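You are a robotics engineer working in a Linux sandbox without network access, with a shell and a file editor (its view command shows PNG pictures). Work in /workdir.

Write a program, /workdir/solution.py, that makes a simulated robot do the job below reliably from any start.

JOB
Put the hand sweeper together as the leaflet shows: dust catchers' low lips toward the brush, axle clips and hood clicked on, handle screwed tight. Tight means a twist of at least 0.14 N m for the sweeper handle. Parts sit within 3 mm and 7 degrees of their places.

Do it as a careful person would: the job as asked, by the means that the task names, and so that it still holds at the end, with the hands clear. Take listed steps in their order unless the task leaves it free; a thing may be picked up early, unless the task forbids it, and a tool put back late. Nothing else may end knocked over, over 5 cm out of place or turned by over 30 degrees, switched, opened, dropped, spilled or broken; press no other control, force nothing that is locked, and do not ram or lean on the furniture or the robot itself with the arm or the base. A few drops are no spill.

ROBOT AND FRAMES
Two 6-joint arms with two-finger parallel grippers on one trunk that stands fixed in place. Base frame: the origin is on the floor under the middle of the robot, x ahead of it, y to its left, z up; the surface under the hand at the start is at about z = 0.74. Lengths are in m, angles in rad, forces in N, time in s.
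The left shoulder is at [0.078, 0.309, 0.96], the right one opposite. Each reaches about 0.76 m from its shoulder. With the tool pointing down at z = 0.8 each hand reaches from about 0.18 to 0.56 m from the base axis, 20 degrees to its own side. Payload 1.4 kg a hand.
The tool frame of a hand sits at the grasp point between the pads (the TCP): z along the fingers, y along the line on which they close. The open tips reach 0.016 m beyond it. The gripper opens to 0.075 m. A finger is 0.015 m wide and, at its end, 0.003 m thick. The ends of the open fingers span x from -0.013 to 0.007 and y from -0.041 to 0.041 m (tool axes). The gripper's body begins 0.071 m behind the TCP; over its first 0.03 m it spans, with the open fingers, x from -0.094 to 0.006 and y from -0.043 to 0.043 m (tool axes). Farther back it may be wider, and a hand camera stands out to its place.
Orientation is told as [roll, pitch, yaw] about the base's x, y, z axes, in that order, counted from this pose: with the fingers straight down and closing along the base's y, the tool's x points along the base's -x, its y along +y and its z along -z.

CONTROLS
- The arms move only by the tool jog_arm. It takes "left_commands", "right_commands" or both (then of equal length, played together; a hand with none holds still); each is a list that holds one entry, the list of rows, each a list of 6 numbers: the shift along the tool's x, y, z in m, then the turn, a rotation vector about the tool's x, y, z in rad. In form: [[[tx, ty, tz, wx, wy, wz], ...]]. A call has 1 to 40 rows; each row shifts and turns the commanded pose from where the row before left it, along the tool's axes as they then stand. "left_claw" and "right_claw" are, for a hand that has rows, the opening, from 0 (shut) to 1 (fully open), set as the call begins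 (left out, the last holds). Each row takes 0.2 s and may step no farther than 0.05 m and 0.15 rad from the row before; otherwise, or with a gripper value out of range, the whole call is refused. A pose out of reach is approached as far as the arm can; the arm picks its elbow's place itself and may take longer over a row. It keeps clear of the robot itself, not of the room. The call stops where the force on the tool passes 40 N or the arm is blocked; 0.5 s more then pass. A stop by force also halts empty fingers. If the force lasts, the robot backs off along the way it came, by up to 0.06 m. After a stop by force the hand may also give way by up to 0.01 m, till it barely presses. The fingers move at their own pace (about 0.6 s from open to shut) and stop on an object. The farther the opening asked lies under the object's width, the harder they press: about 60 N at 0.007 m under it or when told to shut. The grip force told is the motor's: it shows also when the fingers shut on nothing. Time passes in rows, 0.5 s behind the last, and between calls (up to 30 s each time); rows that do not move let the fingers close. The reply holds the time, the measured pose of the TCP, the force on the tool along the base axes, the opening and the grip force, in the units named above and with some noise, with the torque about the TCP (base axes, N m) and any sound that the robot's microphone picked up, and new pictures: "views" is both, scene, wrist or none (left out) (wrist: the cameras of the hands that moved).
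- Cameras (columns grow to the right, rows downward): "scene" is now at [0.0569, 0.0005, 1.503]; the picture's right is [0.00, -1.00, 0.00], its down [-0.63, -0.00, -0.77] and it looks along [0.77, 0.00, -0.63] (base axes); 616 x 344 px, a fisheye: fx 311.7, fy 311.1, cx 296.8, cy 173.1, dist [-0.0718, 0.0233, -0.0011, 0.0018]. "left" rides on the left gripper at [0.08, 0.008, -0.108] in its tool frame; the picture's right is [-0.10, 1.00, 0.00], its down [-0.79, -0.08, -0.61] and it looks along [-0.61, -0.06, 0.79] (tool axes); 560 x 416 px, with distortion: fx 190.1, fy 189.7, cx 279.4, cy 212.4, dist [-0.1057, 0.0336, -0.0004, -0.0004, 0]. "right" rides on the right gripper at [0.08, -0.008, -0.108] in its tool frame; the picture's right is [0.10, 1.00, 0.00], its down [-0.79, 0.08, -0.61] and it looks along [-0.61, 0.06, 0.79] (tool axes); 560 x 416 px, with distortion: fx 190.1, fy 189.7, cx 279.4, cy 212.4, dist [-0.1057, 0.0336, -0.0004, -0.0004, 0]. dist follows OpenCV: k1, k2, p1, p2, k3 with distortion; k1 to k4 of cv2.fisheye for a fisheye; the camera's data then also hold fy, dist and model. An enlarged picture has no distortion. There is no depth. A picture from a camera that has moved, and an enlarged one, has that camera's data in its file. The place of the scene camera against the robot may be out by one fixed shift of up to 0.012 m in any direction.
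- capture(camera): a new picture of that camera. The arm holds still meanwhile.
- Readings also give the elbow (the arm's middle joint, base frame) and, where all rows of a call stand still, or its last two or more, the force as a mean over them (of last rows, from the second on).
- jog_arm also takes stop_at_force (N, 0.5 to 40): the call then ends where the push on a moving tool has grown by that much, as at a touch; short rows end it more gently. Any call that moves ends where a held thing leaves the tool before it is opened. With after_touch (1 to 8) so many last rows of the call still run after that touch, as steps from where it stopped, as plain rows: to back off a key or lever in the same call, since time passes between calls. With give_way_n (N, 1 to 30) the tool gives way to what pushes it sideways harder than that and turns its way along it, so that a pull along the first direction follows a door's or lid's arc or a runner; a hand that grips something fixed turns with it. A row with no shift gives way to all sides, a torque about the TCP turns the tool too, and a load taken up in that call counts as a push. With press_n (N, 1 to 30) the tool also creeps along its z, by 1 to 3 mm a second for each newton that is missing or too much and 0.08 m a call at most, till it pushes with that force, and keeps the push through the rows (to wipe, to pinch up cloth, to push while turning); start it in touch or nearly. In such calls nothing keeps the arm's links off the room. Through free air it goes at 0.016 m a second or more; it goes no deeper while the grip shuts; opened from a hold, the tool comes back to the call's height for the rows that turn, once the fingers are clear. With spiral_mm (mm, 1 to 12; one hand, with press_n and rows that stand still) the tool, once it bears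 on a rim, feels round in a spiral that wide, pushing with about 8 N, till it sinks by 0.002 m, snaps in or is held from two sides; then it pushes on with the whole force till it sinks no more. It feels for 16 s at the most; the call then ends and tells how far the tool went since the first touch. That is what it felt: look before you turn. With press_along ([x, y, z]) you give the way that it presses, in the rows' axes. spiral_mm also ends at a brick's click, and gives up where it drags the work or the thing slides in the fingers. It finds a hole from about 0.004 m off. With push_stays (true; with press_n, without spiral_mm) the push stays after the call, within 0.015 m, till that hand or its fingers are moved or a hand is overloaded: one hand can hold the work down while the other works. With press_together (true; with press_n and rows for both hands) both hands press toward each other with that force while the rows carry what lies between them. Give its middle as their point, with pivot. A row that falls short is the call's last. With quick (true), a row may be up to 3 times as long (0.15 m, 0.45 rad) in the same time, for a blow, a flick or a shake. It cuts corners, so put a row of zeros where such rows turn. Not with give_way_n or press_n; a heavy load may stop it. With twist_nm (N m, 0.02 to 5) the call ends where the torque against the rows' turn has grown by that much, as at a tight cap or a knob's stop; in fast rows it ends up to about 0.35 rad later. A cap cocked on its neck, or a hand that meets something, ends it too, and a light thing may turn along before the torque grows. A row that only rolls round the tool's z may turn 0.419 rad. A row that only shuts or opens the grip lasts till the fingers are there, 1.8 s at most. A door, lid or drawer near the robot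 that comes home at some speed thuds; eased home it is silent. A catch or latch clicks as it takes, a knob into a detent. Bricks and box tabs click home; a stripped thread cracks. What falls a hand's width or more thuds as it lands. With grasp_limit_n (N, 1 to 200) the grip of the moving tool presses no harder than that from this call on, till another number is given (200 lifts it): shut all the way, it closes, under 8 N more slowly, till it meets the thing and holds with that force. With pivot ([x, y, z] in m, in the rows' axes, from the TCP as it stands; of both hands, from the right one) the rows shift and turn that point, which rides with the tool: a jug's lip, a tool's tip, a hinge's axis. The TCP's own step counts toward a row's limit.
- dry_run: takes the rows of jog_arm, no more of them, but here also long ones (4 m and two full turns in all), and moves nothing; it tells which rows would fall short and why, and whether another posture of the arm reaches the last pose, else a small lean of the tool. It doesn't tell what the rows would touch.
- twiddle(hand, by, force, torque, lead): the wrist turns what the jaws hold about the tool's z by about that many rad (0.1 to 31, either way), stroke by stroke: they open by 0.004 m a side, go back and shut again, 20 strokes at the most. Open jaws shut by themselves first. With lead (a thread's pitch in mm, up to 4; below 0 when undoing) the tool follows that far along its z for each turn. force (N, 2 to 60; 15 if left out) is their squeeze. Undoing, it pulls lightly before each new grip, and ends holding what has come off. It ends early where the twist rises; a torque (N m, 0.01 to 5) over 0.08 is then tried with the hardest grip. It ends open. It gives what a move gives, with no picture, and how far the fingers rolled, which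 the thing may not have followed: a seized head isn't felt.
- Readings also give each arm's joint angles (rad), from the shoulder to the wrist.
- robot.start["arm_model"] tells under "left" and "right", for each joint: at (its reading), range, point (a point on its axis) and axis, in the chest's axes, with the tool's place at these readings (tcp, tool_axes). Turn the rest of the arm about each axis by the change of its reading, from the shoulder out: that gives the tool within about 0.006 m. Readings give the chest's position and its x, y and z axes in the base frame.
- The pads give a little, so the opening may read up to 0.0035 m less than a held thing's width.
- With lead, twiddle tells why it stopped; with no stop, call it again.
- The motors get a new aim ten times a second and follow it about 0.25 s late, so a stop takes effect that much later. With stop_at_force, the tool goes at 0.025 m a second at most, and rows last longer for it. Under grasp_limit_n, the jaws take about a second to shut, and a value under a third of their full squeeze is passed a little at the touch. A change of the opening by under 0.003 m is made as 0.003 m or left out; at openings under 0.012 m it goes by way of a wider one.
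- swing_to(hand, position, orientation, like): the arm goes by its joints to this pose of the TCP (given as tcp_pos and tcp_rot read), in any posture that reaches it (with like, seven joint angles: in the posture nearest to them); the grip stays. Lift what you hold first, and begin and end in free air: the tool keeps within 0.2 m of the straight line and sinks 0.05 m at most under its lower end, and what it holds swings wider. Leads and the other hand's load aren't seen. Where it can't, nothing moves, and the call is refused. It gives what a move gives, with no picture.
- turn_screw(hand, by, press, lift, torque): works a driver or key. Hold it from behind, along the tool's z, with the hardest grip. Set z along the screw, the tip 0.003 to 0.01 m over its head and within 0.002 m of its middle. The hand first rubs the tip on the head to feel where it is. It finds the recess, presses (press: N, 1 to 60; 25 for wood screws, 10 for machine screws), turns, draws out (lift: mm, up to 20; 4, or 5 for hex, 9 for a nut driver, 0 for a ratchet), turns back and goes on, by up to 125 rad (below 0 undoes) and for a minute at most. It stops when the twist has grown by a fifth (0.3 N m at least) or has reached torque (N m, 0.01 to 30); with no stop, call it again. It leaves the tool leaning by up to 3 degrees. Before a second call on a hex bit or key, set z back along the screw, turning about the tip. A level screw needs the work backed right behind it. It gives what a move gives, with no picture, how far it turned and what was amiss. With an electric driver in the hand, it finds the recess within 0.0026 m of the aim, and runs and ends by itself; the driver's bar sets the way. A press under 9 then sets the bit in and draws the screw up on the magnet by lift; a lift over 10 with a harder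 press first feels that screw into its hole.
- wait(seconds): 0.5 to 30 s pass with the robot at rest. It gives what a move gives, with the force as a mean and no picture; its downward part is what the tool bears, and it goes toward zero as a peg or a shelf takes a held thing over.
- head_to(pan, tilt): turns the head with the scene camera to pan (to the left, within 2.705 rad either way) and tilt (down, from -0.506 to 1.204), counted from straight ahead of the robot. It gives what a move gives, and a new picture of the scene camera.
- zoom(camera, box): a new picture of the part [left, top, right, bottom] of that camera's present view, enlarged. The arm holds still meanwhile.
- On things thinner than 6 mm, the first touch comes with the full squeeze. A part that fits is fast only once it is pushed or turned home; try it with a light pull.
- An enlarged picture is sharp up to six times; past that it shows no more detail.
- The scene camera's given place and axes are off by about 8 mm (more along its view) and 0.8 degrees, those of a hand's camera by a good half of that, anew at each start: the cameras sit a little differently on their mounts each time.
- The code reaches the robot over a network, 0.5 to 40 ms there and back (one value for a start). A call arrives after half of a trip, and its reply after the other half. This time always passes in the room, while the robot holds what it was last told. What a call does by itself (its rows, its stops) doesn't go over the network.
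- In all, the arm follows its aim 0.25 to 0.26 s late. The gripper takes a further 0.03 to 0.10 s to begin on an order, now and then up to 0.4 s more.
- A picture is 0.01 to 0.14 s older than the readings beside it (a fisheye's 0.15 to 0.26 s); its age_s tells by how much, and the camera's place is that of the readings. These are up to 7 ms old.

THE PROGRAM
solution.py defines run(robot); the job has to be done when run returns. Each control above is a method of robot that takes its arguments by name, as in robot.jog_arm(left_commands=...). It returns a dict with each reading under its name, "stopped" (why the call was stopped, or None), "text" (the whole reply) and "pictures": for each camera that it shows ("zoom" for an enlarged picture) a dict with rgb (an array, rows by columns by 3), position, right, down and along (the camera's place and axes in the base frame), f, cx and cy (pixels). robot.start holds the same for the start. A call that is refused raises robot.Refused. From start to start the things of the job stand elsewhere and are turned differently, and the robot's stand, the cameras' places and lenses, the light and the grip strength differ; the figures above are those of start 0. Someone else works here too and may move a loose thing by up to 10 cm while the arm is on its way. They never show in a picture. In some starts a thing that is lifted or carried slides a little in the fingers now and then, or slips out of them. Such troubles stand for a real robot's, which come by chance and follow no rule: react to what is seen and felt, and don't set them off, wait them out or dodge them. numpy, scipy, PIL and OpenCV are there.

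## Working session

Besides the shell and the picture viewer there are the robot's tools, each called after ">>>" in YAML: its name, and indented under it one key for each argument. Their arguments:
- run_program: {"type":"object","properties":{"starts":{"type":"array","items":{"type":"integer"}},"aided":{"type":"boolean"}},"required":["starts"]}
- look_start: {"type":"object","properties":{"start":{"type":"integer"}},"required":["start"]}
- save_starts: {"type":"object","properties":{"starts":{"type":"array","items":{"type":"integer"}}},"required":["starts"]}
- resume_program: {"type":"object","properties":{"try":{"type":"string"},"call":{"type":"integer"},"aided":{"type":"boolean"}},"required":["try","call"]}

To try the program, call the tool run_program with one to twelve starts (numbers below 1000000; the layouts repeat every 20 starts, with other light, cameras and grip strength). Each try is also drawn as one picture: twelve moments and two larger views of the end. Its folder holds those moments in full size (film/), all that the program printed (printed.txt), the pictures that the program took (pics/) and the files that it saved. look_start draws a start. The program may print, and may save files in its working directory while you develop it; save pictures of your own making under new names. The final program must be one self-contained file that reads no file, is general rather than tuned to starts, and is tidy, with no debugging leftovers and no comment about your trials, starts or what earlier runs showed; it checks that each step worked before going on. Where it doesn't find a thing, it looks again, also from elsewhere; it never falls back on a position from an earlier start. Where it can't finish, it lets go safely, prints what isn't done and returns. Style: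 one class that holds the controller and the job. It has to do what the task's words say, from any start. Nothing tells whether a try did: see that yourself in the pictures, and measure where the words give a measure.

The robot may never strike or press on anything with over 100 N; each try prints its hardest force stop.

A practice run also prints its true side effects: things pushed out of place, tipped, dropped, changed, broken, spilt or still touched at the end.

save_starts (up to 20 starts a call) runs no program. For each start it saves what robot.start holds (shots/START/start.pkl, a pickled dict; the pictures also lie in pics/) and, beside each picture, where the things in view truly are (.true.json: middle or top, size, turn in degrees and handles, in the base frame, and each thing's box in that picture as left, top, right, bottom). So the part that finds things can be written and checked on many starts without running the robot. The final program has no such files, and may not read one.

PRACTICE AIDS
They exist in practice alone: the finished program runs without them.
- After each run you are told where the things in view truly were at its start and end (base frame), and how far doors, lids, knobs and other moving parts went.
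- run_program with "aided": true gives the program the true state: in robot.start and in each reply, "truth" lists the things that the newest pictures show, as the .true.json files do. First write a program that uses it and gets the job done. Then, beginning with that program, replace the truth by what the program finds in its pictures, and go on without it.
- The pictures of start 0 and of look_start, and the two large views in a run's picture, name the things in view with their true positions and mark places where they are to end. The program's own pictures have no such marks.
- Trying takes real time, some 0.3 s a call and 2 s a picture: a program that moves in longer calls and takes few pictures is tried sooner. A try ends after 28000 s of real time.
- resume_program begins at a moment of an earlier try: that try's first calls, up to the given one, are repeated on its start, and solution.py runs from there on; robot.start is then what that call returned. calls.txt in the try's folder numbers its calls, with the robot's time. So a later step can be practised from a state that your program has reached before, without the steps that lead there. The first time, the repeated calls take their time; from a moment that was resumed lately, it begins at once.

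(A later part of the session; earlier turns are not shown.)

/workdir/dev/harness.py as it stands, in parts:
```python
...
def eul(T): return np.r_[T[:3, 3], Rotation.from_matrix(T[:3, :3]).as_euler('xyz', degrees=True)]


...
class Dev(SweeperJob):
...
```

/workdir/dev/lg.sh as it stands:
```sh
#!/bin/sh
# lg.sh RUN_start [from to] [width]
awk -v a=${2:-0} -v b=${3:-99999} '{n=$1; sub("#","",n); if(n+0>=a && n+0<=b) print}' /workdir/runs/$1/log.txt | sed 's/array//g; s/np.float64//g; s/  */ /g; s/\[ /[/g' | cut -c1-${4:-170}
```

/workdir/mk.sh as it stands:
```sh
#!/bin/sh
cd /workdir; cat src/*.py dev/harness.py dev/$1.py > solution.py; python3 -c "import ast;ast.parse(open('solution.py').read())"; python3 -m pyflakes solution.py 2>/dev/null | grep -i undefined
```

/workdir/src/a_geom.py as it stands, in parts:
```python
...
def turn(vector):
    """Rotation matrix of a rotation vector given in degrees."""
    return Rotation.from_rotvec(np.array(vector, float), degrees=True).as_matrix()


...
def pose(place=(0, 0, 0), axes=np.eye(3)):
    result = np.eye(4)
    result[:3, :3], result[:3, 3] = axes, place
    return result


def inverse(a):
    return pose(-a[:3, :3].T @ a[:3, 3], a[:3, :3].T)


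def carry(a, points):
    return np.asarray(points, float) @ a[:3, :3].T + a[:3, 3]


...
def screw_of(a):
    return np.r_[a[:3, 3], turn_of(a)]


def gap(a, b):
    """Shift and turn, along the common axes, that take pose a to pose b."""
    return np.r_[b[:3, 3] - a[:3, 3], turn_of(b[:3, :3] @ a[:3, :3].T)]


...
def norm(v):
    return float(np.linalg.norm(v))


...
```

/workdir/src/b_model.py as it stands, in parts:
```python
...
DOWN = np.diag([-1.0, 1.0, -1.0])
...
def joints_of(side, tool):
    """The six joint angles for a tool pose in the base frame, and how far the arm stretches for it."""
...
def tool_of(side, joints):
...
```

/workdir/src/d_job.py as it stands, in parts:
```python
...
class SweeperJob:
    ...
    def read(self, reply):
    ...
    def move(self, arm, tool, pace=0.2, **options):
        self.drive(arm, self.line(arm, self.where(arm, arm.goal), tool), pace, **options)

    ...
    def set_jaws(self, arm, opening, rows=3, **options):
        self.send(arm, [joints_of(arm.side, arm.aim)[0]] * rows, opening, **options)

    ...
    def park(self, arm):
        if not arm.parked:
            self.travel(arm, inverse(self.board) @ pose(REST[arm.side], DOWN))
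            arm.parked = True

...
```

View /tmp/m.jpg

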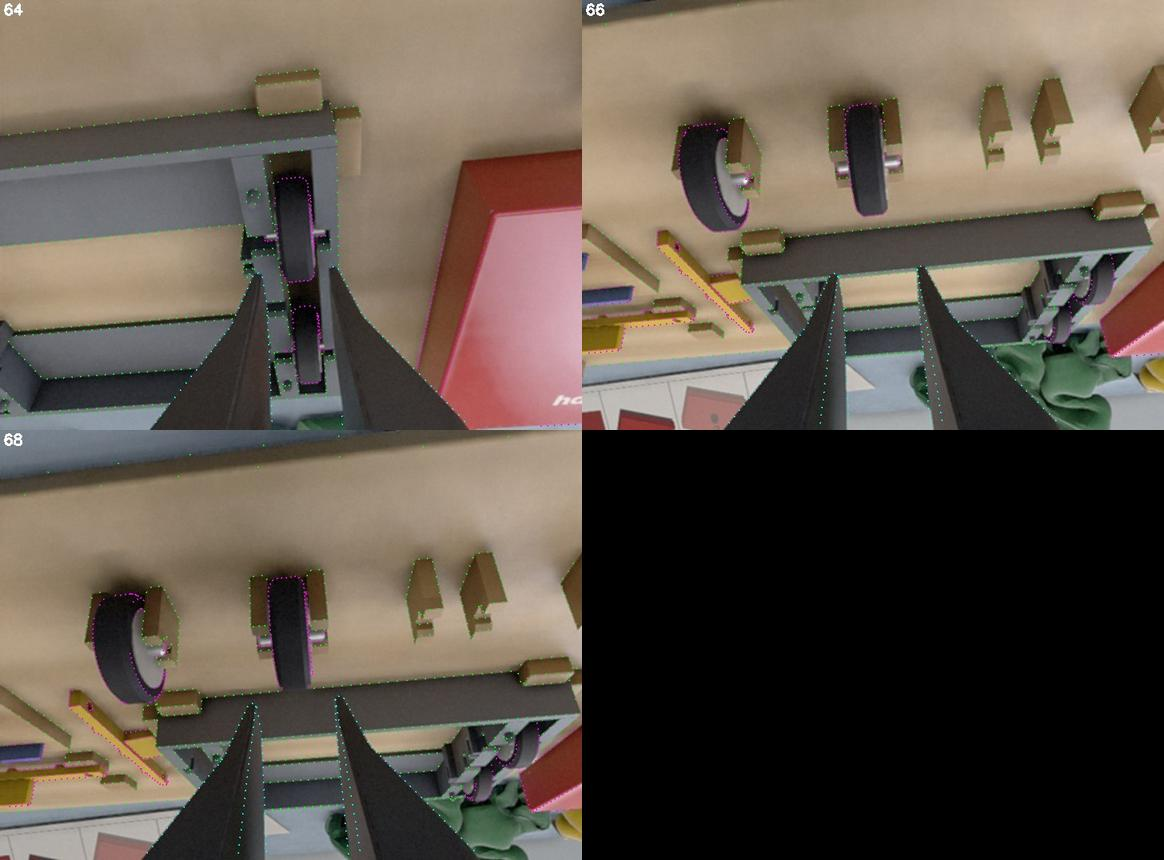

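```bash
cd /workdir && cat > /tmp/a.py <<'E'
exec(open('/workdir/dev/off.py').read())
for d in sorted(glob.glob('runs/028*'))+sorted(glob.glob('runs/027*')):
    tr=pickle.load(open(d+'/trace.pkl','rb'))
    for t in tr:
        g=gap(tool_of(t[1],t[4]),tool_of(t[1],t[7]))
        if np.abs(t[7]-t[4]).max()>0.04 and norm(t[8])<5:
            T=tool_of(t[1],t[4])
            print(d[5:],t[0],t[1][0],'q',t[4].round(2),'miss',g[:3].round(),'tcp',T[:3,3].round(),'cam',carry(T,[100,0,-118]).round())
E
python3 /tmp/a.py | sed 's/  */ /g' | awk '{k=$1; c[k]++; if(c[k]<=5) print}' | head -40; python3 - <<'E'
import pickle
s=pickle.load(open('/workdir/shots/0/start.pkl','rb'))
print([j['range'] for j in s['arm_model']['left']['joints']] if 'joints' in s['arm_model']['left'] else s['arm_model']['left'])
E
```

```text
028_start10 69 l q [-0.84 0.3 2.01 0.49 0.35 0.8 ] miss [ -4. 0. -20.] tcp [305. 67. 805.] cam [161. 66. 863.]
028_start10 70 l q [-0.84 0.24 1.97 0.58 0.34 0.8 ] miss [ 1. -4. -10.] tcp [305. 66. 829.] cam [162. 66. 887.]
028_start10 71 l q [-0.88 0.12 1.95 0.75 0.36 0.85] miss [ 0. -4. -11.] tcp [286. 68. 865.] cam [143. 67. 923.]
028_start10 72 l q [ 0.71 0.04 1.45 1.68 -0.03 -0.68] miss [ 2. 2. -14.] tcp [ 229. 474. 1005.] cam [ 128. 475. 1123.]
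028_start10 73 l q [-0.95 0.35 1.71 0.78 0.39 0.92] miss [ 0. -4. -18.] tcp [306. 8. 852.] cam [162. 6. 909.]
028_start11 448 l q [-0.26 0.68 1.15 0.95 -0.69 -1. ] miss [ -6. 9. -14.] tcp [513. 100. 881.] cam [487. 252. 897.]
028_start11 460 l q [-0.26 0.67 1.16 0.94 -0.68 -1. ] miss [ -5. 5. -13.] tcp [512. 103. 879.] cam [485. 255. 896.]
028_start11 466 l q [-0.26 0.67 1.16 0.94 -0.68 -1. ] miss [ -5. 4. -13.] tcp [512. 103. 880.] cam [485. 255. 897.]
028_start11 490 l q [-0.26 0.67 1.17 0.94 -0.66 -0.99] miss [ -4. 2. -13.] tcp [510. 104. 880.] cam [482. 255. 899.]
028_start11 496 l q [-0.26 0.67 1.16 0.94 -0.66 -0.98] miss [ -6. 4. -13.] tcp [512. 102. 880.] cam [483. 253. 899.]
028_start12 71 l q [-0.69 0.22 2.14 0.45 0.35 0.66] miss [ -2. 1. -22.] tcp [311. 133. 801.] cam [168. 124. 860.]
028_start12 72 l q [-0.69 0.15 2.1 0.56 0.35 0.66] miss [ 3. -3. -13.] tcp [312. 131. 826.] cam [169. 122. 884.]
028_start12 73 l q [-0.73 0.01 2.09 0.72 0.37 0.7 ] miss [ 2. -5. -12.] tcp [293. 134. 860.] cam [150. 125. 918.]
028_start12 74 l q [ 0.7 0.03 1.46 1.74 0.03 -0.66] miss [ 0. 1. -17.] tcp [ 210. 470. 1009.] cam [ 121. 469. 1135.]
028_start12 75 l q [-0.84 0.25 1.87 0.74 0.41 0.81] miss [ 3. -4. -18.] tcp [313. 74. 846.] cam [170. 64. 903.]
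028_start3 379 r q [ 1.03 1.19 0.22 1.28 -0.87 -1.05] miss [-13. -11. -25.] tcp [450. 148. 899.] cam [299. 182. 887.]
028_start3 381 r q [ 1.03 1.18 0.22 1.25 -0.86 -0.99] miss [-4. -2. -4.] tcp [452. 151. 903.] cam [300. 179. 890.]
028_start3 391 l q [-0.22 0.29 1.77 0.46 -0.55 -0.69] miss [ -9. 9. -13.] tcp [460. 147. 888.] cam [386. 282. 898.]
028_start3 439 l q [-0.21 0.28 1.78 0.46 -0.54 -0.67] miss [ -7. 5. -11.] tcp [459. 150. 887.] cam [382. 284. 898.]
028_start3 445 l q [-0.22 0.29 1.77 0.46 -0.54 -0.67] miss [ -9. 8. -12.] tcp [461. 148. 888.] cam [384. 281. 898.]
028_start4 305 l q [-0.98 0.91 0.92 0.87 0.54 0.87] miss [-7. 2. -7.] tcp [ 412. -120. 832.] cam [ 260. -120. 861.]
028_start4 307 l q [-0.98 0.93 0.96 0.81 0.54 0.87] miss [-4. 4. -8.] tcp [ 412. -121. 815.] cam [ 259. -122. 843.]
028_start4 309 l q [-0.98 0.97 0.98 0.74 0.54 0.87] miss [-4. 4. -8.] tcp [ 412. -122. 790.] cam [ 260. -122. 819.]
028_start4 332 l q [-0.91 1.03 0.77 0.85 0.51 0.81] miss [-7. 1. -8.] tcp [ 453. -122. 817.] cam [ 300. -122. 844.]
028_start4 334 l q [-0.91 1.03 0.78 0.85 0.51 0.81] miss [-7. 2. -8.] tcp [ 453. -122. 817.] cam [ 300. -122. 844.]
028_start5 447 l q [-0.17 0.55 1.37 0.77 -0.63 -0.8 ] miss [ -7. 6. -17.] tcp [509. 151. 884.] cam [446. 291. 900.]
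028_start6 574 l q [-0.16 0.75 1.03 1.16 -0.7 -1.14] miss [ -2. 11. -10.] tcp [516. 147. 875.] cam [493. 299. 898.]
028_start7 283 l q [-1.1 1.07 0.62 0.92 0.76 0.84] miss [122. 280. -5.] tcp [ 405. -182. 854.] cam [ 251. -176. 850.]
028_start7 285 l q [-1.1 1.07 0.62 0.92 0.77 0.84] miss [118. 273. -13.] tcp [ 405. -182. 854.] cam [ 251. -176. 849.]
028_start7 287 l q [-1.09 1.05 0.64 0.91 0.76 0.84] miss [118. 276. -19.] tcp [ 409. -178. 860.] cam [ 255. -174. 854.]
028_start7 289 l q [-1.09 1.04 0.66 0.9 0.76 0.84] miss [119. 276. -19.] tcp [ 409. -177. 859.] cam [ 254. -172. 854.]
028_start7 290 l q [-1.09 1.04 0.66 0.9 0.76 0.84] miss [119. 275. -20.] tcp [ 409. -176. 860.] cam [ 255. -172. 855.]
028_start9 144 r q [0.26 0.99 0.53 1.28 0.42 0.63] miss [-1. 6. -5.] tcp [ 569. -122. 882.] cam [ 494. -247. 934.]
027_start0 318 l q [ 0.27 0.77 1.11 0.88 -0.1 -0.33] miss [10. 6. 24.] tcp [539. 428. 834.] cam [401. 436. 904.]
027_start0 338 l q [-0.35 0.69 1.24 0.82 0.1 0.25] miss [ 5. -1. -4.] tcp [508. 143. 834.] cam [371. 154. 904.]
027_start0 385 l q [-0.17 0.51 1.43 0.7 -0.67 -0.98] miss [-4. 12. -9.] tcp [514. 146. 890.] cam [470. 294. 898.]
027_start0 439 l q [-0.18 0.5 1.43 0.68 -0.65 -0.94] miss [ -5. 9. -11.] tcp [513. 146. 893.] cam [465. 293. 902.]
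027_start0 445 l q [-0.18 0.49 1.44 0.68 -0.65 -0.94] miss [ -5. 9. -11.] tcp [513. 146. 892.] cam [464. 293. 901.]
027_start1 64 l q [-0.13 0.78 1.13 0.8 0.06 0.11] miss [-17. 1. -13.] tcp [560. 238. 825.] cam [419. 238. 890.]
027_start1 65 l q [-0.13 0.78 1.14 0.79 0.06 0.12] miss [-17. 4. -16.] tcp [559. 238. 825.] cam [419. 237. 890.]
{'at': [-0.48887, 0.08919, 0.0, 1.76313, 1.28927, 1.58092, -0.48712], 'range': [[-2.58309, 3.01942], [-1.53589, 2.05949], [0.0, 0.0], [0.03491, 3.05433], [-1.53589, 1.53589], [0.03491, 3.10669], [-2.05949, 2.05949]], 'point': [[0.06, 0.3, -0.0409], [0.0777, 0.3094, 0.0], [0.0777, 0.3094, 0.0], [0.0984, 0.3204, 0.263], [0.3209, 0.4388, 0.2525], [0.3558, 0.4574, 0.1785], [0.3208, 0.4391, 0.1432]], 'axis': [[0.0, 0.0, -1.0], [-0.4697, 0.8828, 0.0], [0.0, 0.0, 0.0], [-0.4697, 0.8828, 0.0], [-0.4697, 0.8828, 0.0], [0.8828, 0.4697, 0.0], [0.0047, -0.009, 0.9999]], 'slides': [False, False, False, False, False, False, False], 'tcp': [0.2761, 0.4402, 0.0124], 'tool_axes': [[-1.0, -0.0019, 0.0047], [-0.0018, 1.0, 0.009], [-0.0047, 0.009, -0.9999]]}
```

```bash
cd /workdir && sed -n '68,71p' runs/028_start10/calls.txt | cut -c1-260; dev/lg.sh 028_start7 272 292 170; grep -l dry_run dev/*.py; grep -h -A3 "dry" runs/00*/printed.txt | head -20 | cut -c1-400
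```

```text
68 94.0 s zoom
69 96.0 s jog_arm
70 97.5 s jog_arm
71 98.9 s jog_arm
#274 t378 look left [(0.89, 652)] at [-19.43 -0.18 70.66] surprise [-0.77 0.29 -0.9 -0.01 0.12 -0. ]
#274 t378 seat dust catcher [(0.9, 345), (0.9, 342)]
#274 t378 == checkpoint dust catcher
#274 t378 plan brush comb (5.8, 'left', 'put', ([65.09, 0.09, 16.05, 0.07, 0.02, -0.16])) cpu 0.1
#274 t378 plan brush comb (6.6, 'right', 'put', ([65.09, 0.09, 16.05, 0.07, 0.02, -0.16])) cpu 0.1
#274 t378 PICK left brush comb [-55.1 -265.4 2. 0. 0. 0. ] tool [0. -48. 0.]
#276 t383 look left [(0.95, 421)] at [-70.11 -267.08 82.42] surprise [-5.38 -0.22 -2.33 -0.03 0.09 -0.55]
#276 t383 refit brush comb [(1.0, 181)] [-55.25 -265.54 2.06 0.01 0.01 0.02] by [-0.15 -0.14 0.06 0.01 0.01 0.02]
#276 t383 find brush comb [(1.0, 181)] [-55.25 -265.54 2.06 0.01 0.01 0.02]
#278 t384 look left [(0.96, 407)] at [-61.93 -263.81 61.79] surprise [0.15 1.39 -0.95 0.04 -0.04 0.05]
#278 t384 refit brush comb [(1.0, 196)] [-55.33 -265.43 2.12 0. 0.01 0.04] by [-0.07 0.11 0.07 -0.01 0. 0.02]
#279 t386 GRIP miss [-1.22 2.59 0.89 -0.47 0.26 -0.2 ]
#282 t389 look left [(0.96, 321)] at [-62.7 -263.66 63.44] surprise [-1.06 1.04 -2.09 0.02 0.06 -0.02]
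#282 t389 load [(0.86, 209)] in frame [-95.21 -264.16 27.57 -0.12 1.23 0.4 ] by [-0.53 -0.07 0.72 0.05 1.38 -0.31] op 31.0
#282 t389 plan brush comb (1.7, 'left', 'put', ([65.09, 0.09, 16.05, 0.07, 0.02, -0.16])) cpu 0.0
#284 t391 look left [(0.98, 265)] at [-62.77 -263.16 86.22] surprise [0.02 1.43 -0.65 0.04 -0.06 0.15]
#284 t391 load [(0.75, 208)] in frame [-95.71 -263.5 50.26 0.04 2.49 0.44] by [-0.31 -0.04 -0.07 -0.11 1.1 0.04] op 31.0
#291 t396 look left [(0.96, 251)] at [-58.74 -256.63 91.64] surprise [0.04 0.85 -0.71 -0.08 -0.14 -0.02]
#291 t396 frame [40.04 0.24 0.05 0.07 0.02 -0.17]
#291 t396 load [(0.81, 210)] in frame [-91.52 -257.35 55.72 -0.53 2.53 0.91] by [-0.01 0.02 0.02 0.07 0.2 -0.03] op 31.0
```

```bash
cd /workdir && cat > dev/t5.py <<'E'
def run(robot):
    j=Dev(robot);a=j.left
    def rows_to(start,tools):
        rows=[]
        for T in tools:
            s=screw_of(inverse(start)@T);start=T;rows.append([*s[:3]/1000,*np.radians(s[3:])])
        return rows
    P=lambda x,y,z,p,yaw=0:pose((x,y,z),turn(yaw*Z)@turn(-p*Y)@DOWN)
    r=robot.dry_run(left_commands=[rows_to(a.told,[P(305,67,z,30) for z in (900,830,810,800,790,780)])])
    print({k:v for k,v in r.items() if k!='text'});print(r['text'])
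    r=robot.dry_run(left_commands=[rows_to(a.told,[P(405,-100,854,48),P(405,-182,854,48),P(405,-182,810,48)])])
    print(r['text'])
    tools=[P(305,67,z,30) for z in (900,830,810,800,790,780)]
    j.move(a,inverse(j.board)@tools[1],1)
    print(j.robot.last['text'])
    j.move(a,inverse(j.board)@tools[-1],.3)
    print(j.robot.last['text']);print([k for k in j.robot.last])
    j.set_jaws(a,70);print(a.told[:3,3],a.aim[:3,3])
    j.move(a,inverse(j.board)@tools[0],.3);print(a.told[:3,3],a.aim[:3,3])
E
./mk.sh t5
```

```text
(no output)
```

>>> run_program:
  starts: [10]

```text
start 10: the program ran to its end; ended at 8 s after 6 calls; force stops 0; side effects: none; picture: runs/029_start10/film.png
truly, at the start (base frame, m): brush roller middle [0.302, -0.167, 0.769], turned 0.0 degrees; sweeper wheel middle [0.312, 0.188, 0.769], turned 0.0 degrees; sweeper wheel middle [0.312, 0.128, 0.769], turned 0.0 degrees; sweeper wheel middle [0.312, 0.068, 0.769], turned 0.0 degrees; sweeper wheel middle [0.312, 0.008, 0.769], turned 0.0 degrees; brush comb middle [0.367, -0.167, 0.769], turned -90.0 degrees; brush comb middle [0.407, -0.167, 0.769], turned -90.0 degrees; dust catcher middle [0.3, 0.373, 0.772], turned -90.0 degrees; dust catcher middle [0.372, 0.373, 0.772], turned -90.0 degrees; axle clip middle [0.457, -0.147, 0.768], turned 0.0 degrees; axle clip middle [0.434, -0.042, 0.753], turned 89.0 degrees; sweeper hood middle [0.494, 0.373, 0.777], turned -90.0 degrees; sweeper handle middle [0.547, -0.267, 0.82], turned -90.0 degrees; sweeper work board middle [0.422, 0.098, 0.756], turned -90.0 degrees; sweeper frame middle [0.462, 0.098, 0.766], turned -90.0 degrees
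truly, at the end (base frame, m): brush roller middle [0.302, -0.167, 0.769], turned 0.0 degrees; sweeper wheel middle [0.312, 0.188, 0.769], turned 0.0 degrees; sweeper wheel middle [0.312, 0.128, 0.769], turned 0.0 degrees; sweeper wheel middle [0.312, 0.068, 0.769], turned 0.0 degrees; sweeper wheel middle [0.312, 0.008, 0.769], turned 0.0 degrees; brush comb middle [0.367, -0.167, 0.769], turned -90.0 degrees; brush comb middle [0.407, -0.167, 0.769], turned -90.0 degrees; dust catcher middle [0.3, 0.373, 0.772], turned -90.0 degrees; dust catcher middle [0.372, 0.373, 0.772], turned -90.0 degrees; axle clip middle [0.457, -0.147, 0.768], turned 0.0 degrees; axle clip middle [0.434, -0.042, 0.753], turned 89.0 degrees; sweeper hood middle [0.494, 0.373, 0.777], turned -90.0 degrees; sweeper handle middle [0.547, -0.267, 0.82], turned -90.0 degrees; sweeper work board middle [0.422, 0.098, 0.756], turned -90.0 degrees; sweeper frame middle [0.462, 0.098, 0.766], turned -90.0 degrees
0 rad; no clear posture reaches the last pose from here; it does with the tool turned by [-0.175, 0.0, -0.192] rad about the base axes)
time_s: 2.1
left_tcp_pos: [0.3034, 0.0657, 0.8288]
left_tcp_rot: [0.0, -0.52, -0.002]
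left_ft_force: [1.6, -1.6, 0.8]
left_wrist_torque: [0.04, 0.09, -0.03]
left_gripper_width: 0.0751
left_finger_force: 0.0
left_joint angles: [0.867, 0.232, 0.0, 2.229, 0.326, 1.958, 0.794]
left_elbow: [0.1122, 0.2381, 1.2171]
right_tcp_pos: [0.3021, -0.2525, 1.0278]
right_tcp_rot: [0.007, -0.001, 0.001]
right_ft_force: [-1.2, -0.9, -0.6]
right_wrist_torque: [0.01, 0.02, -0.01]
right_gripper_width: 0.0751
right_finger_force: 0.1
right_joint angles: [0.161, 0.08, 0.0, 1.552, 1.506, 1.564, 0.159]
right_elbow: [0.1, -0.293, 1.2231]
left joints allow a turn about the tool's z of: [2.967, -1.222]
chest position: [-0.0, 0.0001, 0.9601]
chest axes: [[1.0, 0.0, 0.0], [0.0, 1.0, 0.0], [0.0, 0.0, 1.0]]
head pan, tilt: [0.072, 0.766]
time_s: 3.4
left_tcp_pos: [0.3031, 0.0656, 0.8122]
left_tcp_rot: [-0.002, -0.522, 0.0]
left_ft_force: [-0.3, -0.2, 1.2]
left_wrist_torque: [0.01, 0.05, -0.02]
left_gripper_width: 0.0751
left_finger_force: 0.0
left_joint angles: [0.867, 0.274, 0.0, 2.258, 0.251, 1.958, 0.796]
left_elbow: [0.1189, 0.2299, 1.214]
left hand out of reach, approached as far as the arm can: row 4 (row 4: the arm would meet the robot's body; short by 0.011 m and 0.0 rad)
right_tcp_pos: [0.3021, -0.2525, 1.0278]
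right_tcp_rot: [0.007, -0.001, 0.001]
right_ft_force: [0.4, -0.1, 0.8]
right_wrist_torque: [-0.01, 0.01, 0.02]
right_gripper_width: 0.0751
right_finger_force: 0.0
right_joint angles: [0.161, 0.08, 0.0, 1.552, 1.506, 1.564, 0.159]
right_elbow: [0.1, -0.293, 1.2231]
left joints allow a turn about the tool's z of: [2.967, -1.222]
chest position: [-0.0, 0.0001, 0.9601]
chest axes: [[1.0, 0.0, 0.0], [0.0, 1.0, 0.0], [0.0, 0.0, 1.0]]
head pan, tilt: [0.072, 0.766]
['stopped', 'text', 'time_s', 'left_tcp_pos', 'left_tcp_rot', 'left_ft_force', 'left_wrist_torque', 'left_gripper_width', 'left_finger_force', 'left_joint angles', 'left_elbow', 'left hand out of reach, approached as far as the arm can', 'right_tcp_pos', 'right_tcp_rot', 'right_ft_force', 'right_wrist_torque', 'right_gripper_width', 'right_finger_force', 'right_joint angles', 'right_elbow', "left joints allow a turn about the tool's z of", 'chest position', 'chest axes', 'head pan, tilt', 'pictures']
[302.9  66.4 811.4] [301.39  68.67 775.51]
[303.5  64.7 931.4] [305.14  64.26 905.8 ]
```

```bash
cd /workdir && head -5 runs/029_start10/printed.txt | cut -c1-900; cat > dev/t5.py <<'E'
def run(robot):
    j=Dev(robot)
    def rows_to(start,tools):
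        rows=[]
        for T in tools:
            s=screw_of(inverse(start)@T);start=T;rows.append([*s[:3]/1000,*np.radians(s[3:])])
        return rows
    P=lambda x,y,z,p,yaw=0:pose((x,y,z),turn(yaw*Z)@turn(-p*Y)@DOWN)
    for a in j.arms:j.park(a)
    out=[]
    for a,ys in ((j.left,(350,250,180,120,60,0,-60,-120,-180)),(j.right,(-250,-120,0,120))):
      for y in ys:
        for z,p,yaw in ((770,0,0),(770,25,0),(770,48,0),(810,48,0),(860,30,0),(920,30,0),(860,60,0),(770,30,45),(770,30,-45)):
            tools=[P(x,y,z,p,yaw) for x in range(450,200,-10)]
            tools=[T for T in tools if joints_of(a.side,T)[1]<500]
            if not tools: continue
            first=[pose((T[0,3],T[1,3],950),T[:3,:3]) for T in tools[:1]]
            try:r=robot.dry_run(**{a.side+'_commands':[rows_to(a.aim,first+tools)]})
            except robot.Refused as e: r={'text':str(e)}
            out.append((a.side,first+tools,r['text']))
    pickle.dump((out,j.left.told,j.right.told),open('dry.pkl','wb'))
E
./mk.sh t5
```

```text
{'stopped': None, 'left hand would fall short': "row 4, 5, 6 (row 4: the arm would meet the robot's body; short by 0.007 m and 0.0 rad; no clear posture reaches the last pose from here; it does with the tool turned by [-0.157, 0.192, -0.087] rad about the base axes)", 'pictures': {}}
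left hand would fall short: row 4, 5, 6 (row 4: the arm would meet the robot's body; short by 0.007 m and 0.0 rad; no clear posture reaches the last pose from here; it does with the tool turned by [-0.157, 0.192, -0.087] rad about the base axes)
left hand would fall short: row 2, 3 (row 2: the arm would meet the other arm; short by 0.065 m and 0.0 rad; no clear posture reaches the last pose from here; it does with the tool turned by [-0.175, 0.0, -0.192] rad about the base axes)
time_s: 2.1
left_tcp_pos: [0.3034, 0.0657, 0.8288]
```

>>> run_program:
  starts: [10]

```text
start 10: the program ran to its end; ended at 9 s after 116 calls; force stops 0; side effects: none; picture: runs/030_start10/film.png
truly, at the start (base frame, m): brush roller middle [0.302, -0.167, 0.769], turned 0.0 degrees; sweeper wheel middle [0.312, 0.188, 0.769], turned 0.0 degrees; sweeper wheel middle [0.312, 0.128, 0.769], turned 0.0 degrees; sweeper wheel middle [0.312, 0.068, 0.769], turned 0.0 degrees; sweeper wheel middle [0.312, 0.008, 0.769], turned 0.0 degrees; brush comb middle [0.367, -0.167, 0.769], turned -90.0 degrees; brush comb middle [0.407, -0.167, 0.769], turned -90.0 degrees; dust catcher middle [0.3, 0.373, 0.772], turned -90.0 degrees; dust catcher middle [0.372, 0.373, 0.772], turned -90.0 degrees; axle clip middle [0.457, -0.147, 0.768], turned 0.0 degrees; axle clip middle [0.434, -0.042, 0.753], turned 89.0 degrees; sweeper hood middle [0.494, 0.373, 0.777], turned -90.0 degrees; sweeper handle middle [0.547, -0.267, 0.82], turned -90.0 degrees; sweeper work board middle [0.422, 0.098, 0.756], turned -90.0 degrees; sweeper frame middle [0.462, 0.098, 0.766], turned -90.0 degrees
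truly, at the end (base frame, m): brush roller middle [0.302, -0.167, 0.769], turned 0.0 degrees; sweeper wheel middle [0.312, 0.188, 0.769], turned 0.0 degrees; sweeper wheel middle [0.312, 0.128, 0.769], turned 0.0 degrees; sweeper wheel middle [0.312, 0.068, 0.769], turned 0.0 degrees; sweeper wheel middle [0.312, 0.008, 0.769], turned 0.0 degrees; brush comb middle [0.367, -0.167, 0.769], turned -90.0 degrees; brush comb middle [0.407, -0.167, 0.769], turned -90.0 degrees; dust catcher middle [0.3, 0.373, 0.772], turned -90.0 degrees; dust catcher middle [0.372, 0.373, 0.772], turned -90.0 degrees; axle clip middle [0.457, -0.147, 0.768], turned 0.0 degrees; axle clip middle [0.434, -0.042, 0.753], turned 89.0 degrees; sweeper hood middle [0.494, 0.373, 0.777], turned -90.0 degrees; sweeper handle middle [0.547, -0.267, 0.82], turned -90.0 degrees
```

```bash
cd /workdir && cat > /tmp/a.py <<'E'
exec(open('/workdir/dev/off.py').read())
import re
out,L,R=pickle.load(open('runs/030_start10/dry.pkl','rb'))
for side,tools,text in out:
    m=re.search(r'\(row (\d+): ([^;]*);',text)
    T=tools[1];e=eul(T@pose(axes=DOWN))
    if not m: 
        continue
    T=tools[int(m.group(1))-1]
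    q,_=joints_of(side,T)
    if 'other' in m.group(2) and side=='right':continue
    print(side[0],'tcp',T[:3,3].round(),'p,yaw',e[4:].round(),m.group(2)[-18:],'cam',carry(T,[100,0,-118]).round(),'wrist',carry(T,[-44.5,0,-166]).round(),'q',q[2:5].round(1))
print(len(out),[t[-80:] for _,_,t in out if 'short' not in t][:2])
E
python3 /tmp/a.py | sed 's/  */ /g;s/\. / /g;s/\.\]/]/g'
```

```text
l tcp [300 350 770] p,yaw [-25 0] t the robot's body cam [160 350 835] wrist [270 350 939] q [ 2.5 0.1 -0.1]
l tcp [310 350 770] p,yaw [-48 0] t the robot's body cam [155 350 775] wrist [216 350 914] q [ 2.8 -0.7 -0.2]
l tcp [320 350 810] p,yaw [-48 0] t the robot's body cam [165 350 815] wrist [226 350 954] q [ 2.7 -0.3 -0.2]
l tcp [230 350 860] p,yaw [-30 0] t the robot's body cam [ 84 350 912] wrist [ 186 350 1026] q [ 2.5 0.8 -0.2]
l tcp [230 350 920] p,yaw [-30 0] t the robot's body cam [ 84 350 972] wrist [ 186 350 1086] q [ 2.3 1 -0.2]
l tcp [320 350 860] p,yaw [-60 0] t the robot's body cam [168 350 832] wrist [198 350 982] q [ 2.8 -0.2 -0.3]
l tcp [280 350 770] p,yaw [-30 45] t the robot's body cam [177 247 822] wrist [249 319 936] q [2.6 0.1 0.3]
l tcp [250 350 770] p,yaw [-30 -45] t the robot's body cam [147 453 822] wrist [219 381 936] q [ 2.5 0.4 -0.5]
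l tcp [300 250 770] p,yaw [-25 0] t the robot's body cam [160 250 835] wrist [270 250 939] q [2.5 0.1 0.1]
l tcp [310 250 770] p,yaw [-48 0] t the robot's body cam [155 250 775] wrist [216 250 914] q [ 2.8 -0.7 0.2]
l tcp [320 250 810] p,yaw [-48 0] t the robot's body cam [165 250 815] wrist [226 250 954] q [ 2.7 -0.3 0.2]
l tcp [250 250 860] p,yaw [-30 0] t the robot's body cam [104 250 912] wrist [ 206 250 1026] q [2.5 0.7 0.2]
l tcp [260 250 920] p,yaw [-30 0] t the robot's body cam [114 250 972] wrist [ 216 250 1086] q [2.3 0.9 0.2]
l tcp [320 250 860] p,yaw [-60 0] t the robot's body cam [168 250 832] wrist [198 250 982] q [ 2.8 -0.2 0.3]
l tcp [280 250 770] p,yaw [-30 45] t the robot's body cam [177 147 822] wrist [249 219 936] q [2.4 0.4 0.5]
l tcp [260 250 770] p,yaw [-30 -45] t the robot's body cam [157 353 822] wrist [229 281 936] q [ 2.6 0.1 -0.3]
l tcp [300 180 770] p,yaw [-25 0] t the robot's body cam [160 180 835] wrist [270 180 939] q [2.3 0.2 0.2]
l tcp [310 180 770] p,yaw [-48 0] t the robot's body cam [155 180 775] wrist [216 180 914] q [ 2.6 -0.5 0.5]
l tcp [320 180 810] p,yaw [-48 0] t the robot's body cam [165 180 815] wrist [226 180 954] q [ 2.6 -0.2 0.4]
l tcp [320 180 860] p,yaw [-60 0] t the robot's body cam [168 180 832] wrist [198 180 982] q [ 2.7 -0.2 0.6]
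l tcp [280 180 770] p,yaw [-30 45] t the robot's body cam [177 77 822] wrist [249 149 936] q [2.2 0.6 0.5]
l tcp [260 180 770] p,yaw [-30 -45] t the robot's body cam [157 283 822] wrist [229 211 936] q [ 2.6 -0 -0.1]
l tcp [450 120 950] p,yaw [0 0] s at the shoulder) cam [ 350 120 1068] wrist [ 494 120 1116] q [0.4 1.8 0 ]
l tcp [300 120 770] p,yaw [-25 0] t the robot's body cam [160 120 835] wrist [270 120 939] q [2.2 0.3 0.3]
l tcp [310 120 770] p,yaw [-48 0] t the robot's body cam [155 120 775] wrist [216 120 914] q [ 2.4 -0.3 0.6]
l tcp [320 120 810] p,yaw [-48 0] t the robot's body cam [165 120 815] wrist [226 120 954] q [ 2.4 -0 0.6]
l tcp [320 120 860] p,yaw [-60 0] t the robot's body cam [168 120 832] wrist [198 120 982] q [ 2.5 -0.1 0.8]
l tcp [280 120 770] p,yaw [-30 45] t the robot's body cam [177 17 822] wrist [249 89 936] q [2 0.7 0.5]
l tcp [260 120 770] p,yaw [-30 -45] t the robot's body cam [157 223 822] wrist [229 151 936] q [ 2.5 -0 -0 ]
l tcp [450 60 950] p,yaw [0 0] s at the shoulder) cam [ 350 60 1068] wrist [ 494 60 1116] q [0.2 1.9 0 ]
l tcp [300 60 770] p,yaw [-25 0] t the robot's body cam [160 60 835] wrist [270 60 939] q [2 0.4 0.3]
l tcp [310 60 770] p,yaw [-48 0] t the robot's body cam [155 60 775] wrist [216 60 914] q [ 2.2 -0.1 0.7]
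l tcp [320 60 810] p,yaw [-48 0] t the robot's body cam [165 60 815] wrist [226 60 954] q [2.2 0.1 0.7]
l tcp [320 60 860] p,yaw [-60 0] t the robot's body cam [168 60 832] wrist [198 60 982] q [2.3 0 0.8]
l tcp [280 60 770] p,yaw [-30 45] t the robot's body cam [177 -43 822] wrist [249 29 936] q [1.8 0.9 0.5]
l tcp [260 60 770] p,yaw [-30 -45] t the robot's body cam [157 163 822] wrist [229 91 936] q [2.3 0 0.1]
l tcp [430 0 950] p,yaw [0 0] s at the shoulder) cam [ 330 0 1068] wrist [ 474 0 1116] q [0.2 1.9 0 ]
l tcp [300 0 770] p,yaw [-25 0] t the robot's body cam [160 0 835] wrist [270 0 939] q [1.7 0.6 0.4]
l tcp [310 0 770] p,yaw [-48 0] t the robot's body cam [155 0 775] wrist [216 0 914] q [2 0.1 0.7]
l tcp [320 0 810] p,yaw [-48 0] t the robot's body cam [165 0 815] wrist [226 0 954] q [1.9 0.3 0.7]
l tcp [320 0 860] p,yaw [-60 0] t the robot's body cam [168 0 832] wrist [198 0 982] q [2 0.2 0.9]
l tcp [450 0 950] p,yaw [-30 45] s at the shoulder) cam [ 347 -103 1002] wrist [ 419 -31 1116] q [0.2 1.9 0.5]
l tcp [260 0 770] p,yaw [-30 -45] t the robot's body cam [157 103 822] wrist [229 31 936] q [2.1 0.1 0.1]
l tcp [380 -60 950] p,yaw [0 0] s at the shoulder) cam [ 280 -60 1068] wrist [ 424 -60 1116] q [0.2 1.9 0 ]
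l tcp [450 -60 950] p,yaw [-25 0] from this posture cam [ 310 -60 1015] wrist [ 420 -60 1119] q [0.2 1.6 0.3]
l tcp [310 -60 770] p,yaw [-48 0] t the robot's body cam [155 -60 775] wrist [216 -60 914] q [1.7 0.3 0.8]
l tcp [320 -60 810] p,yaw [-48 0] t the robot's body cam [165 -60 815] wrist [226 -60 954] q [1.6 0.5 0.7]
l tcp [320 -60 860] p,yaw [-60 0] t the robot's body cam [168 -60 832] wrist [198 -60 982] q [1.7 0.4 0.9]
l tcp [420 -60 950] p,yaw [-30 45] s at the shoulder) cam [ 317 -163 1002] wrist [ 389 -91 1116] q [0.2 1.9 0.5]
l tcp [260 -60 770] p,yaw [-30 -45] t the robot's body cam [157 43 822] wrist [229 -29 936] q [1.8 0.3 0.2]
l tcp [ 310 -120 950] p,yaw [0 0] s at the shoulder) cam [ 210 -120 1068] wrist [ 354 -120 1116] q [0.2 1.9 0 ]
l tcp [ 420 -120 950] p,yaw [-25 0] s at the shoulder) cam [ 280 -120 1015] wrist [ 390 -120 1119] q [0.2 1.6 0.3]
l tcp [ 310 -120 770] p,yaw [-48 0] t the robot's body cam [ 155 -120 775] wrist [ 216 -120 914] q [1.4 0.6 0.8]
l tcp [ 320 -120 810] p,yaw [-48 0] t the robot's body cam [ 165 -120 815] wrist [ 226 -120 954] q [1.3 0.7 0.8]
l tcp [ 420 -120 950] p,yaw [-30 0] s at the shoulder) cam [ 274 -120 1002] wrist [ 376 -120 1116] q [0.2 1.6 0.4]
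l tcp [ 320 -120 860] p,yaw [-60 0] t the robot's body cam [ 168 -120 832] wrist [ 198 -120 982] q [1.4 0.6 1 ]
l tcp [ 310 -120 950] p,yaw [-30 45] s at the shoulder) cam [ 207 -223 1002] wrist [ 279 -151 1116] q [0.2 2.1 0.5]
l tcp [ 450 -120 950] p,yaw [-30 -45] from this posture cam [ 347 -17 1002] wrist [ 419 -89 1116] q [0.2 1.4 0 ]
l tcp [ 310 -180 950] p,yaw [-25 0] s at the shoulder) cam [ 170 -180 1015] wrist [ 280 -180 1119] q [0.2 1.7 0.4]
l tcp [ 430 -180 950] p,yaw [-48 0] from this posture cam [ 275 -180 955] wrist [ 336 -180 1094] q [0.2 1.3 0.7]
l tcp [ 420 -180 950] p,yaw [-48 0] from this posture cam [ 265 -180 955] wrist [ 326 -180 1094] q [0.2 1.3 0.7]
l tcp [ 290 -180 950] p,yaw [-30 0] s at the shoulder) cam [ 144 -180 1002] wrist [ 246 -180 1116] q [0.2 1.7 0.5]
l tcp [ 450 -180 860] p,yaw [-60 0] meet the other arm cam [ 298 -180 832] wrist [ 328 -180 982] q [0.7 0.7 0.9]
l tcp [ 410 -180 950] p,yaw [-30 -45] from this posture cam [ 307 -77 1002] wrist [ 379 -149 1116] q [0.2 1.4 0.1]
r tcp [ 300 -250 770] p,yaw [-25 0] t the robot's body cam [ 160 -250 835] wrist [ 270 -250 939] q [ 2.5 0.1 -0.1]
r tcp [ 310 -250 770] p,yaw [-48 0] t the robot's body cam [ 155 -250 775] wrist [ 216 -250 914] q [ 2.8 -0.7 -0.2]
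r tcp [ 320 -250 810] p,yaw [-48 0] t the robot's body cam [ 165 -250 815] wrist [ 226 -250 954] q [ 2.7 -0.3 -0.2]
r tcp [ 250 -250 860] p,yaw [-30 0] t the robot's body cam [ 104 -250 912] wrist [ 206 -250 1026] q [ 2.5 0.7 -0.2]
r tcp [ 260 -250 920] p,yaw [-30 0] t the robot's body cam [ 114 -250 972] wrist [ 216 -250 1086] q [ 2.3 0.9 -0.2]
r tcp [ 320 -250 860] p,yaw [-60 0] t the robot's body cam [ 168 -250 832] wrist [ 198 -250 982] q [ 2.8 -0.2 -0.3]
r tcp [ 260 -250 770] p,yaw [-30 45] t the robot's body cam [ 157 -353 822] wrist [ 229 -281 936] q [2.6 0.1 0.3]
r tcp [ 280 -250 770] p,yaw [-30 -45] t the robot's body cam [ 177 -147 822] wrist [ 249 -219 936] q [ 2.4 0.4 -0.5]
r tcp [ 450 -120 950] p,yaw [0 0] s at the shoulder) cam [ 350 -120 1068] wrist [ 494 -120 1116] q [0.4 1.8 0 ]
r tcp [ 300 -120 770] p,yaw [-25 0] t the robot's body cam [ 160 -120 835] wrist [ 270 -120 939] q [ 2.2 0.3 -0.3]
r tcp [ 310 -120 770] p,yaw [-48 0] t the robot's body cam [ 155 -120 775] wrist [ 216 -120 914] q [ 2.4 -0.3 -0.6]
r tcp [ 320 -120 810] p,yaw [-48 0] t the robot's body cam [ 165 -120 815] wrist [ 226 -120 954] q [ 2.4 -0 -0.6]
r tcp [ 320 -120 860] p,yaw [-60 0] t the robot's body cam [ 168 -120 832] wrist [ 198 -120 982] q [ 2.5 -0.1 -0.8]
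r tcp [ 260 -120 770] p,yaw [-30 45] t the robot's body cam [ 157 -223 822] wrist [ 229 -151 936] q [ 2.5 -0 0 ]
r tcp [ 280 -120 770] p,yaw [-30 -45] t the robot's body cam [177 -17 822] wrist [249 -89 936] q [ 2 0.7 -0.5]
r tcp [430 0 950] p,yaw [0 0] s at the shoulder) cam [ 330 0 1068] wrist [ 474 0 1116] q [0.2 1.9 0 ]
r tcp [300 0 770] p,yaw [-25 0] t the robot's body cam [160 0 835] wrist [270 0 939] q [ 1.7 0.6 -0.4]
r tcp [310 0 770] p,yaw [-48 0] t the robot's body cam [155 0 775] wrist [216 0 914] q [ 2 0.1 -0.7]
r tcp [320 0 810] p,yaw [-48 0] t the robot's body cam [165 0 815] wrist [226 0 954] q [ 1.9 0.3 -0.7]
r tcp [320 0 860] p,yaw [-60 0] t the robot's body cam [168 0 832] wrist [198 0 982] q [ 2 0.2 -0.9]
r tcp [260 0 770] p,yaw [-30 45] t the robot's body cam [ 157 -103 822] wrist [229 -31 936] q [ 2.1 0.1 -0.1]
r tcp [450 0 950] p,yaw [-30 -45] s at the shoulder) cam [ 347 103 1002] wrist [ 419 31 1116] q [ 0.2 1.9 -0.5]
r tcp [310 120 950] p,yaw [0 0] s at the shoulder) cam [ 210 120 1068] wrist [ 354 120 1116] q [0.2 1.9 0 ]
r tcp [420 120 950] p,yaw [-25 0] s at the shoulder) cam [ 280 120 1015] wrist [ 390 120 1119] q [ 0.2 1.6 -0.3]
r tcp [310 120 770] p,yaw [-48 0] t the robot's body cam [155 120 775] wrist [216 120 914] q [ 1.4 0.6 -0.8]
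r tcp [320 120 810] p,yaw [-48 0] t the robot's body cam [165 120 815] wrist [226 120 954] q [ 1.3 0.7 -0.8]
r tcp [420 120 950] p,yaw [-30 0] from this posture cam [ 274 120 1002] wrist [ 376 120 1116] q [ 0.2 1.6 -0.4]
r tcp [320 120 860] p,yaw [-60 0] t the robot's body cam [168 120 832] wrist [198 120 982] q [ 1.4 0.6 -1 ]
r tcp [450 120 950] p,yaw [-30 45] from this posture cam [ 347 17 1002] wrist [ 419 89 1116] q [ 0.2 1.4 -0 ]
r tcp [310 120 950] p,yaw [-30 -45] s at the shoulder) cam [ 207 223 1002] wrist [ 279 151 1116] q [ 0.2 2.1 -0.5]
114 ['every row is in reach', 'every row is in reach']
```

```bash
cd /workdir && for s in 1 2 8; do grep -h "spotted\|plan axle" runs/028_start$s/log.txt | head -5 | sed 's/array//g;s/  */ /g' | cut -c1-420; ls runs/028_start$s/ck | sort -n | tr '\n' ' '; echo; done
```

```text
#5 t6 spotted [('hood', ([ 71.79, 275.47, 0.22, 0.26, -0.27, 0.08])), ('dust catcher', ([-49.9 , 275.58, -0.04, 0.14, -0.14, 0.05])), ('dust catcher', ([-151.13, 262.53, -0. , 0.2 , 0.08, -21.96])), ('axle clip', ([ 85.92, -245.4 , 7.3 , -0.04, -0.03, 90.03])), ('axle clip', ([ 35.72, -245.53, 7.32, 0.01, 0. , 90.02]))]
#126 t168 plan axle clip None cpu 2.3
#126 t168 plan axle clip None cpu 2.4
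#131 t181 spotted [('axle clip', ([ 85.97, -245.57, 7.32, -0.02, -0.01, 90.01])), ('axle clip', ([ 35.83, -245.36, 7.3 , -0.02, 0. , 90.01]))]
#131 t181 plan axle clip None cpu 2.2
9.pkl 32.pkl 55.pkl 77.pkl 102.pkl 126.pkl 131.pkl 134.pkl 137.pkl 
#5 t4 spotted [('hood', ([ 71.78, 275.43, 0.17, 0.25, -0.26, 0.08])), ('dust catcher', ([-122.1 , 275.54, 0.03, 0.25, -0.05, 0.2 ])), ('dust catcher', ([-49.9 , 275.48, 0.03, 0.21, -0.18, 0.18])), ('axle clip', ([ 149.75, -237.69, 5.23, -96.49, -0.02, 102.21])), ('axle clip', ([ 51.77, -216.19, 5.12, -57.71, 0.39, 65.55]))]
#130 t171 plan axle clip None cpu 0.0
#130 t171 plan axle clip None cpu 0.1
#135 t179 spotted [('axle clip', ([ 149.39, -237.72, 5.44, -95.66, -0.18, 102.39])), ('axle clip', ([ 51.79, -216.48, 5.13, -57.88, 0.77, 65.15]))]
#135 t179 plan axle clip None cpu 0.0
9.pkl 33.pkl 56.pkl 82.pkl 105.pkl 130.pkl 135.pkl 138.pkl 141.pkl 
#5 t4 spotted [('hood', ([ 71.83, 275.42, 0.26, 0.23, -0.28, 0.03])), ('dust catcher', ([ -57.06, 306.51, -0. , -0.12, -0.2 , -177.95])), ('dust catcher', ([-150.16, 230.45, 0.03, 0.2 , 0.03, -14.36])), ('axle clip', ([ 136.47, -112.56, 5.2 , 96.44, -0.03, 82.08])), ('axle clip', ([ 97.65, -275.51, 5.74, -54.84, -0.22, 135.23]))]
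#131 t171 plan axle clip None cpu 0.0
#131 t171 plan axle clip None cpu 0.1
#136 t179 spotted [('axle clip', ([ 136.51, -112.47, 5.2 , 96.45, -0.03, 82.1 ])), ('axle clip', ([ 97.26, -275.12, 6.48, -55.76, -0.3 , 135.4 ]))]
#136 t179 plan axle clip None cpu 0.0
9.pkl 38.pkl 61.pkl 82.pkl 107.pkl 131.pkl 136.pkl 139.pkl 142.pkl 
```

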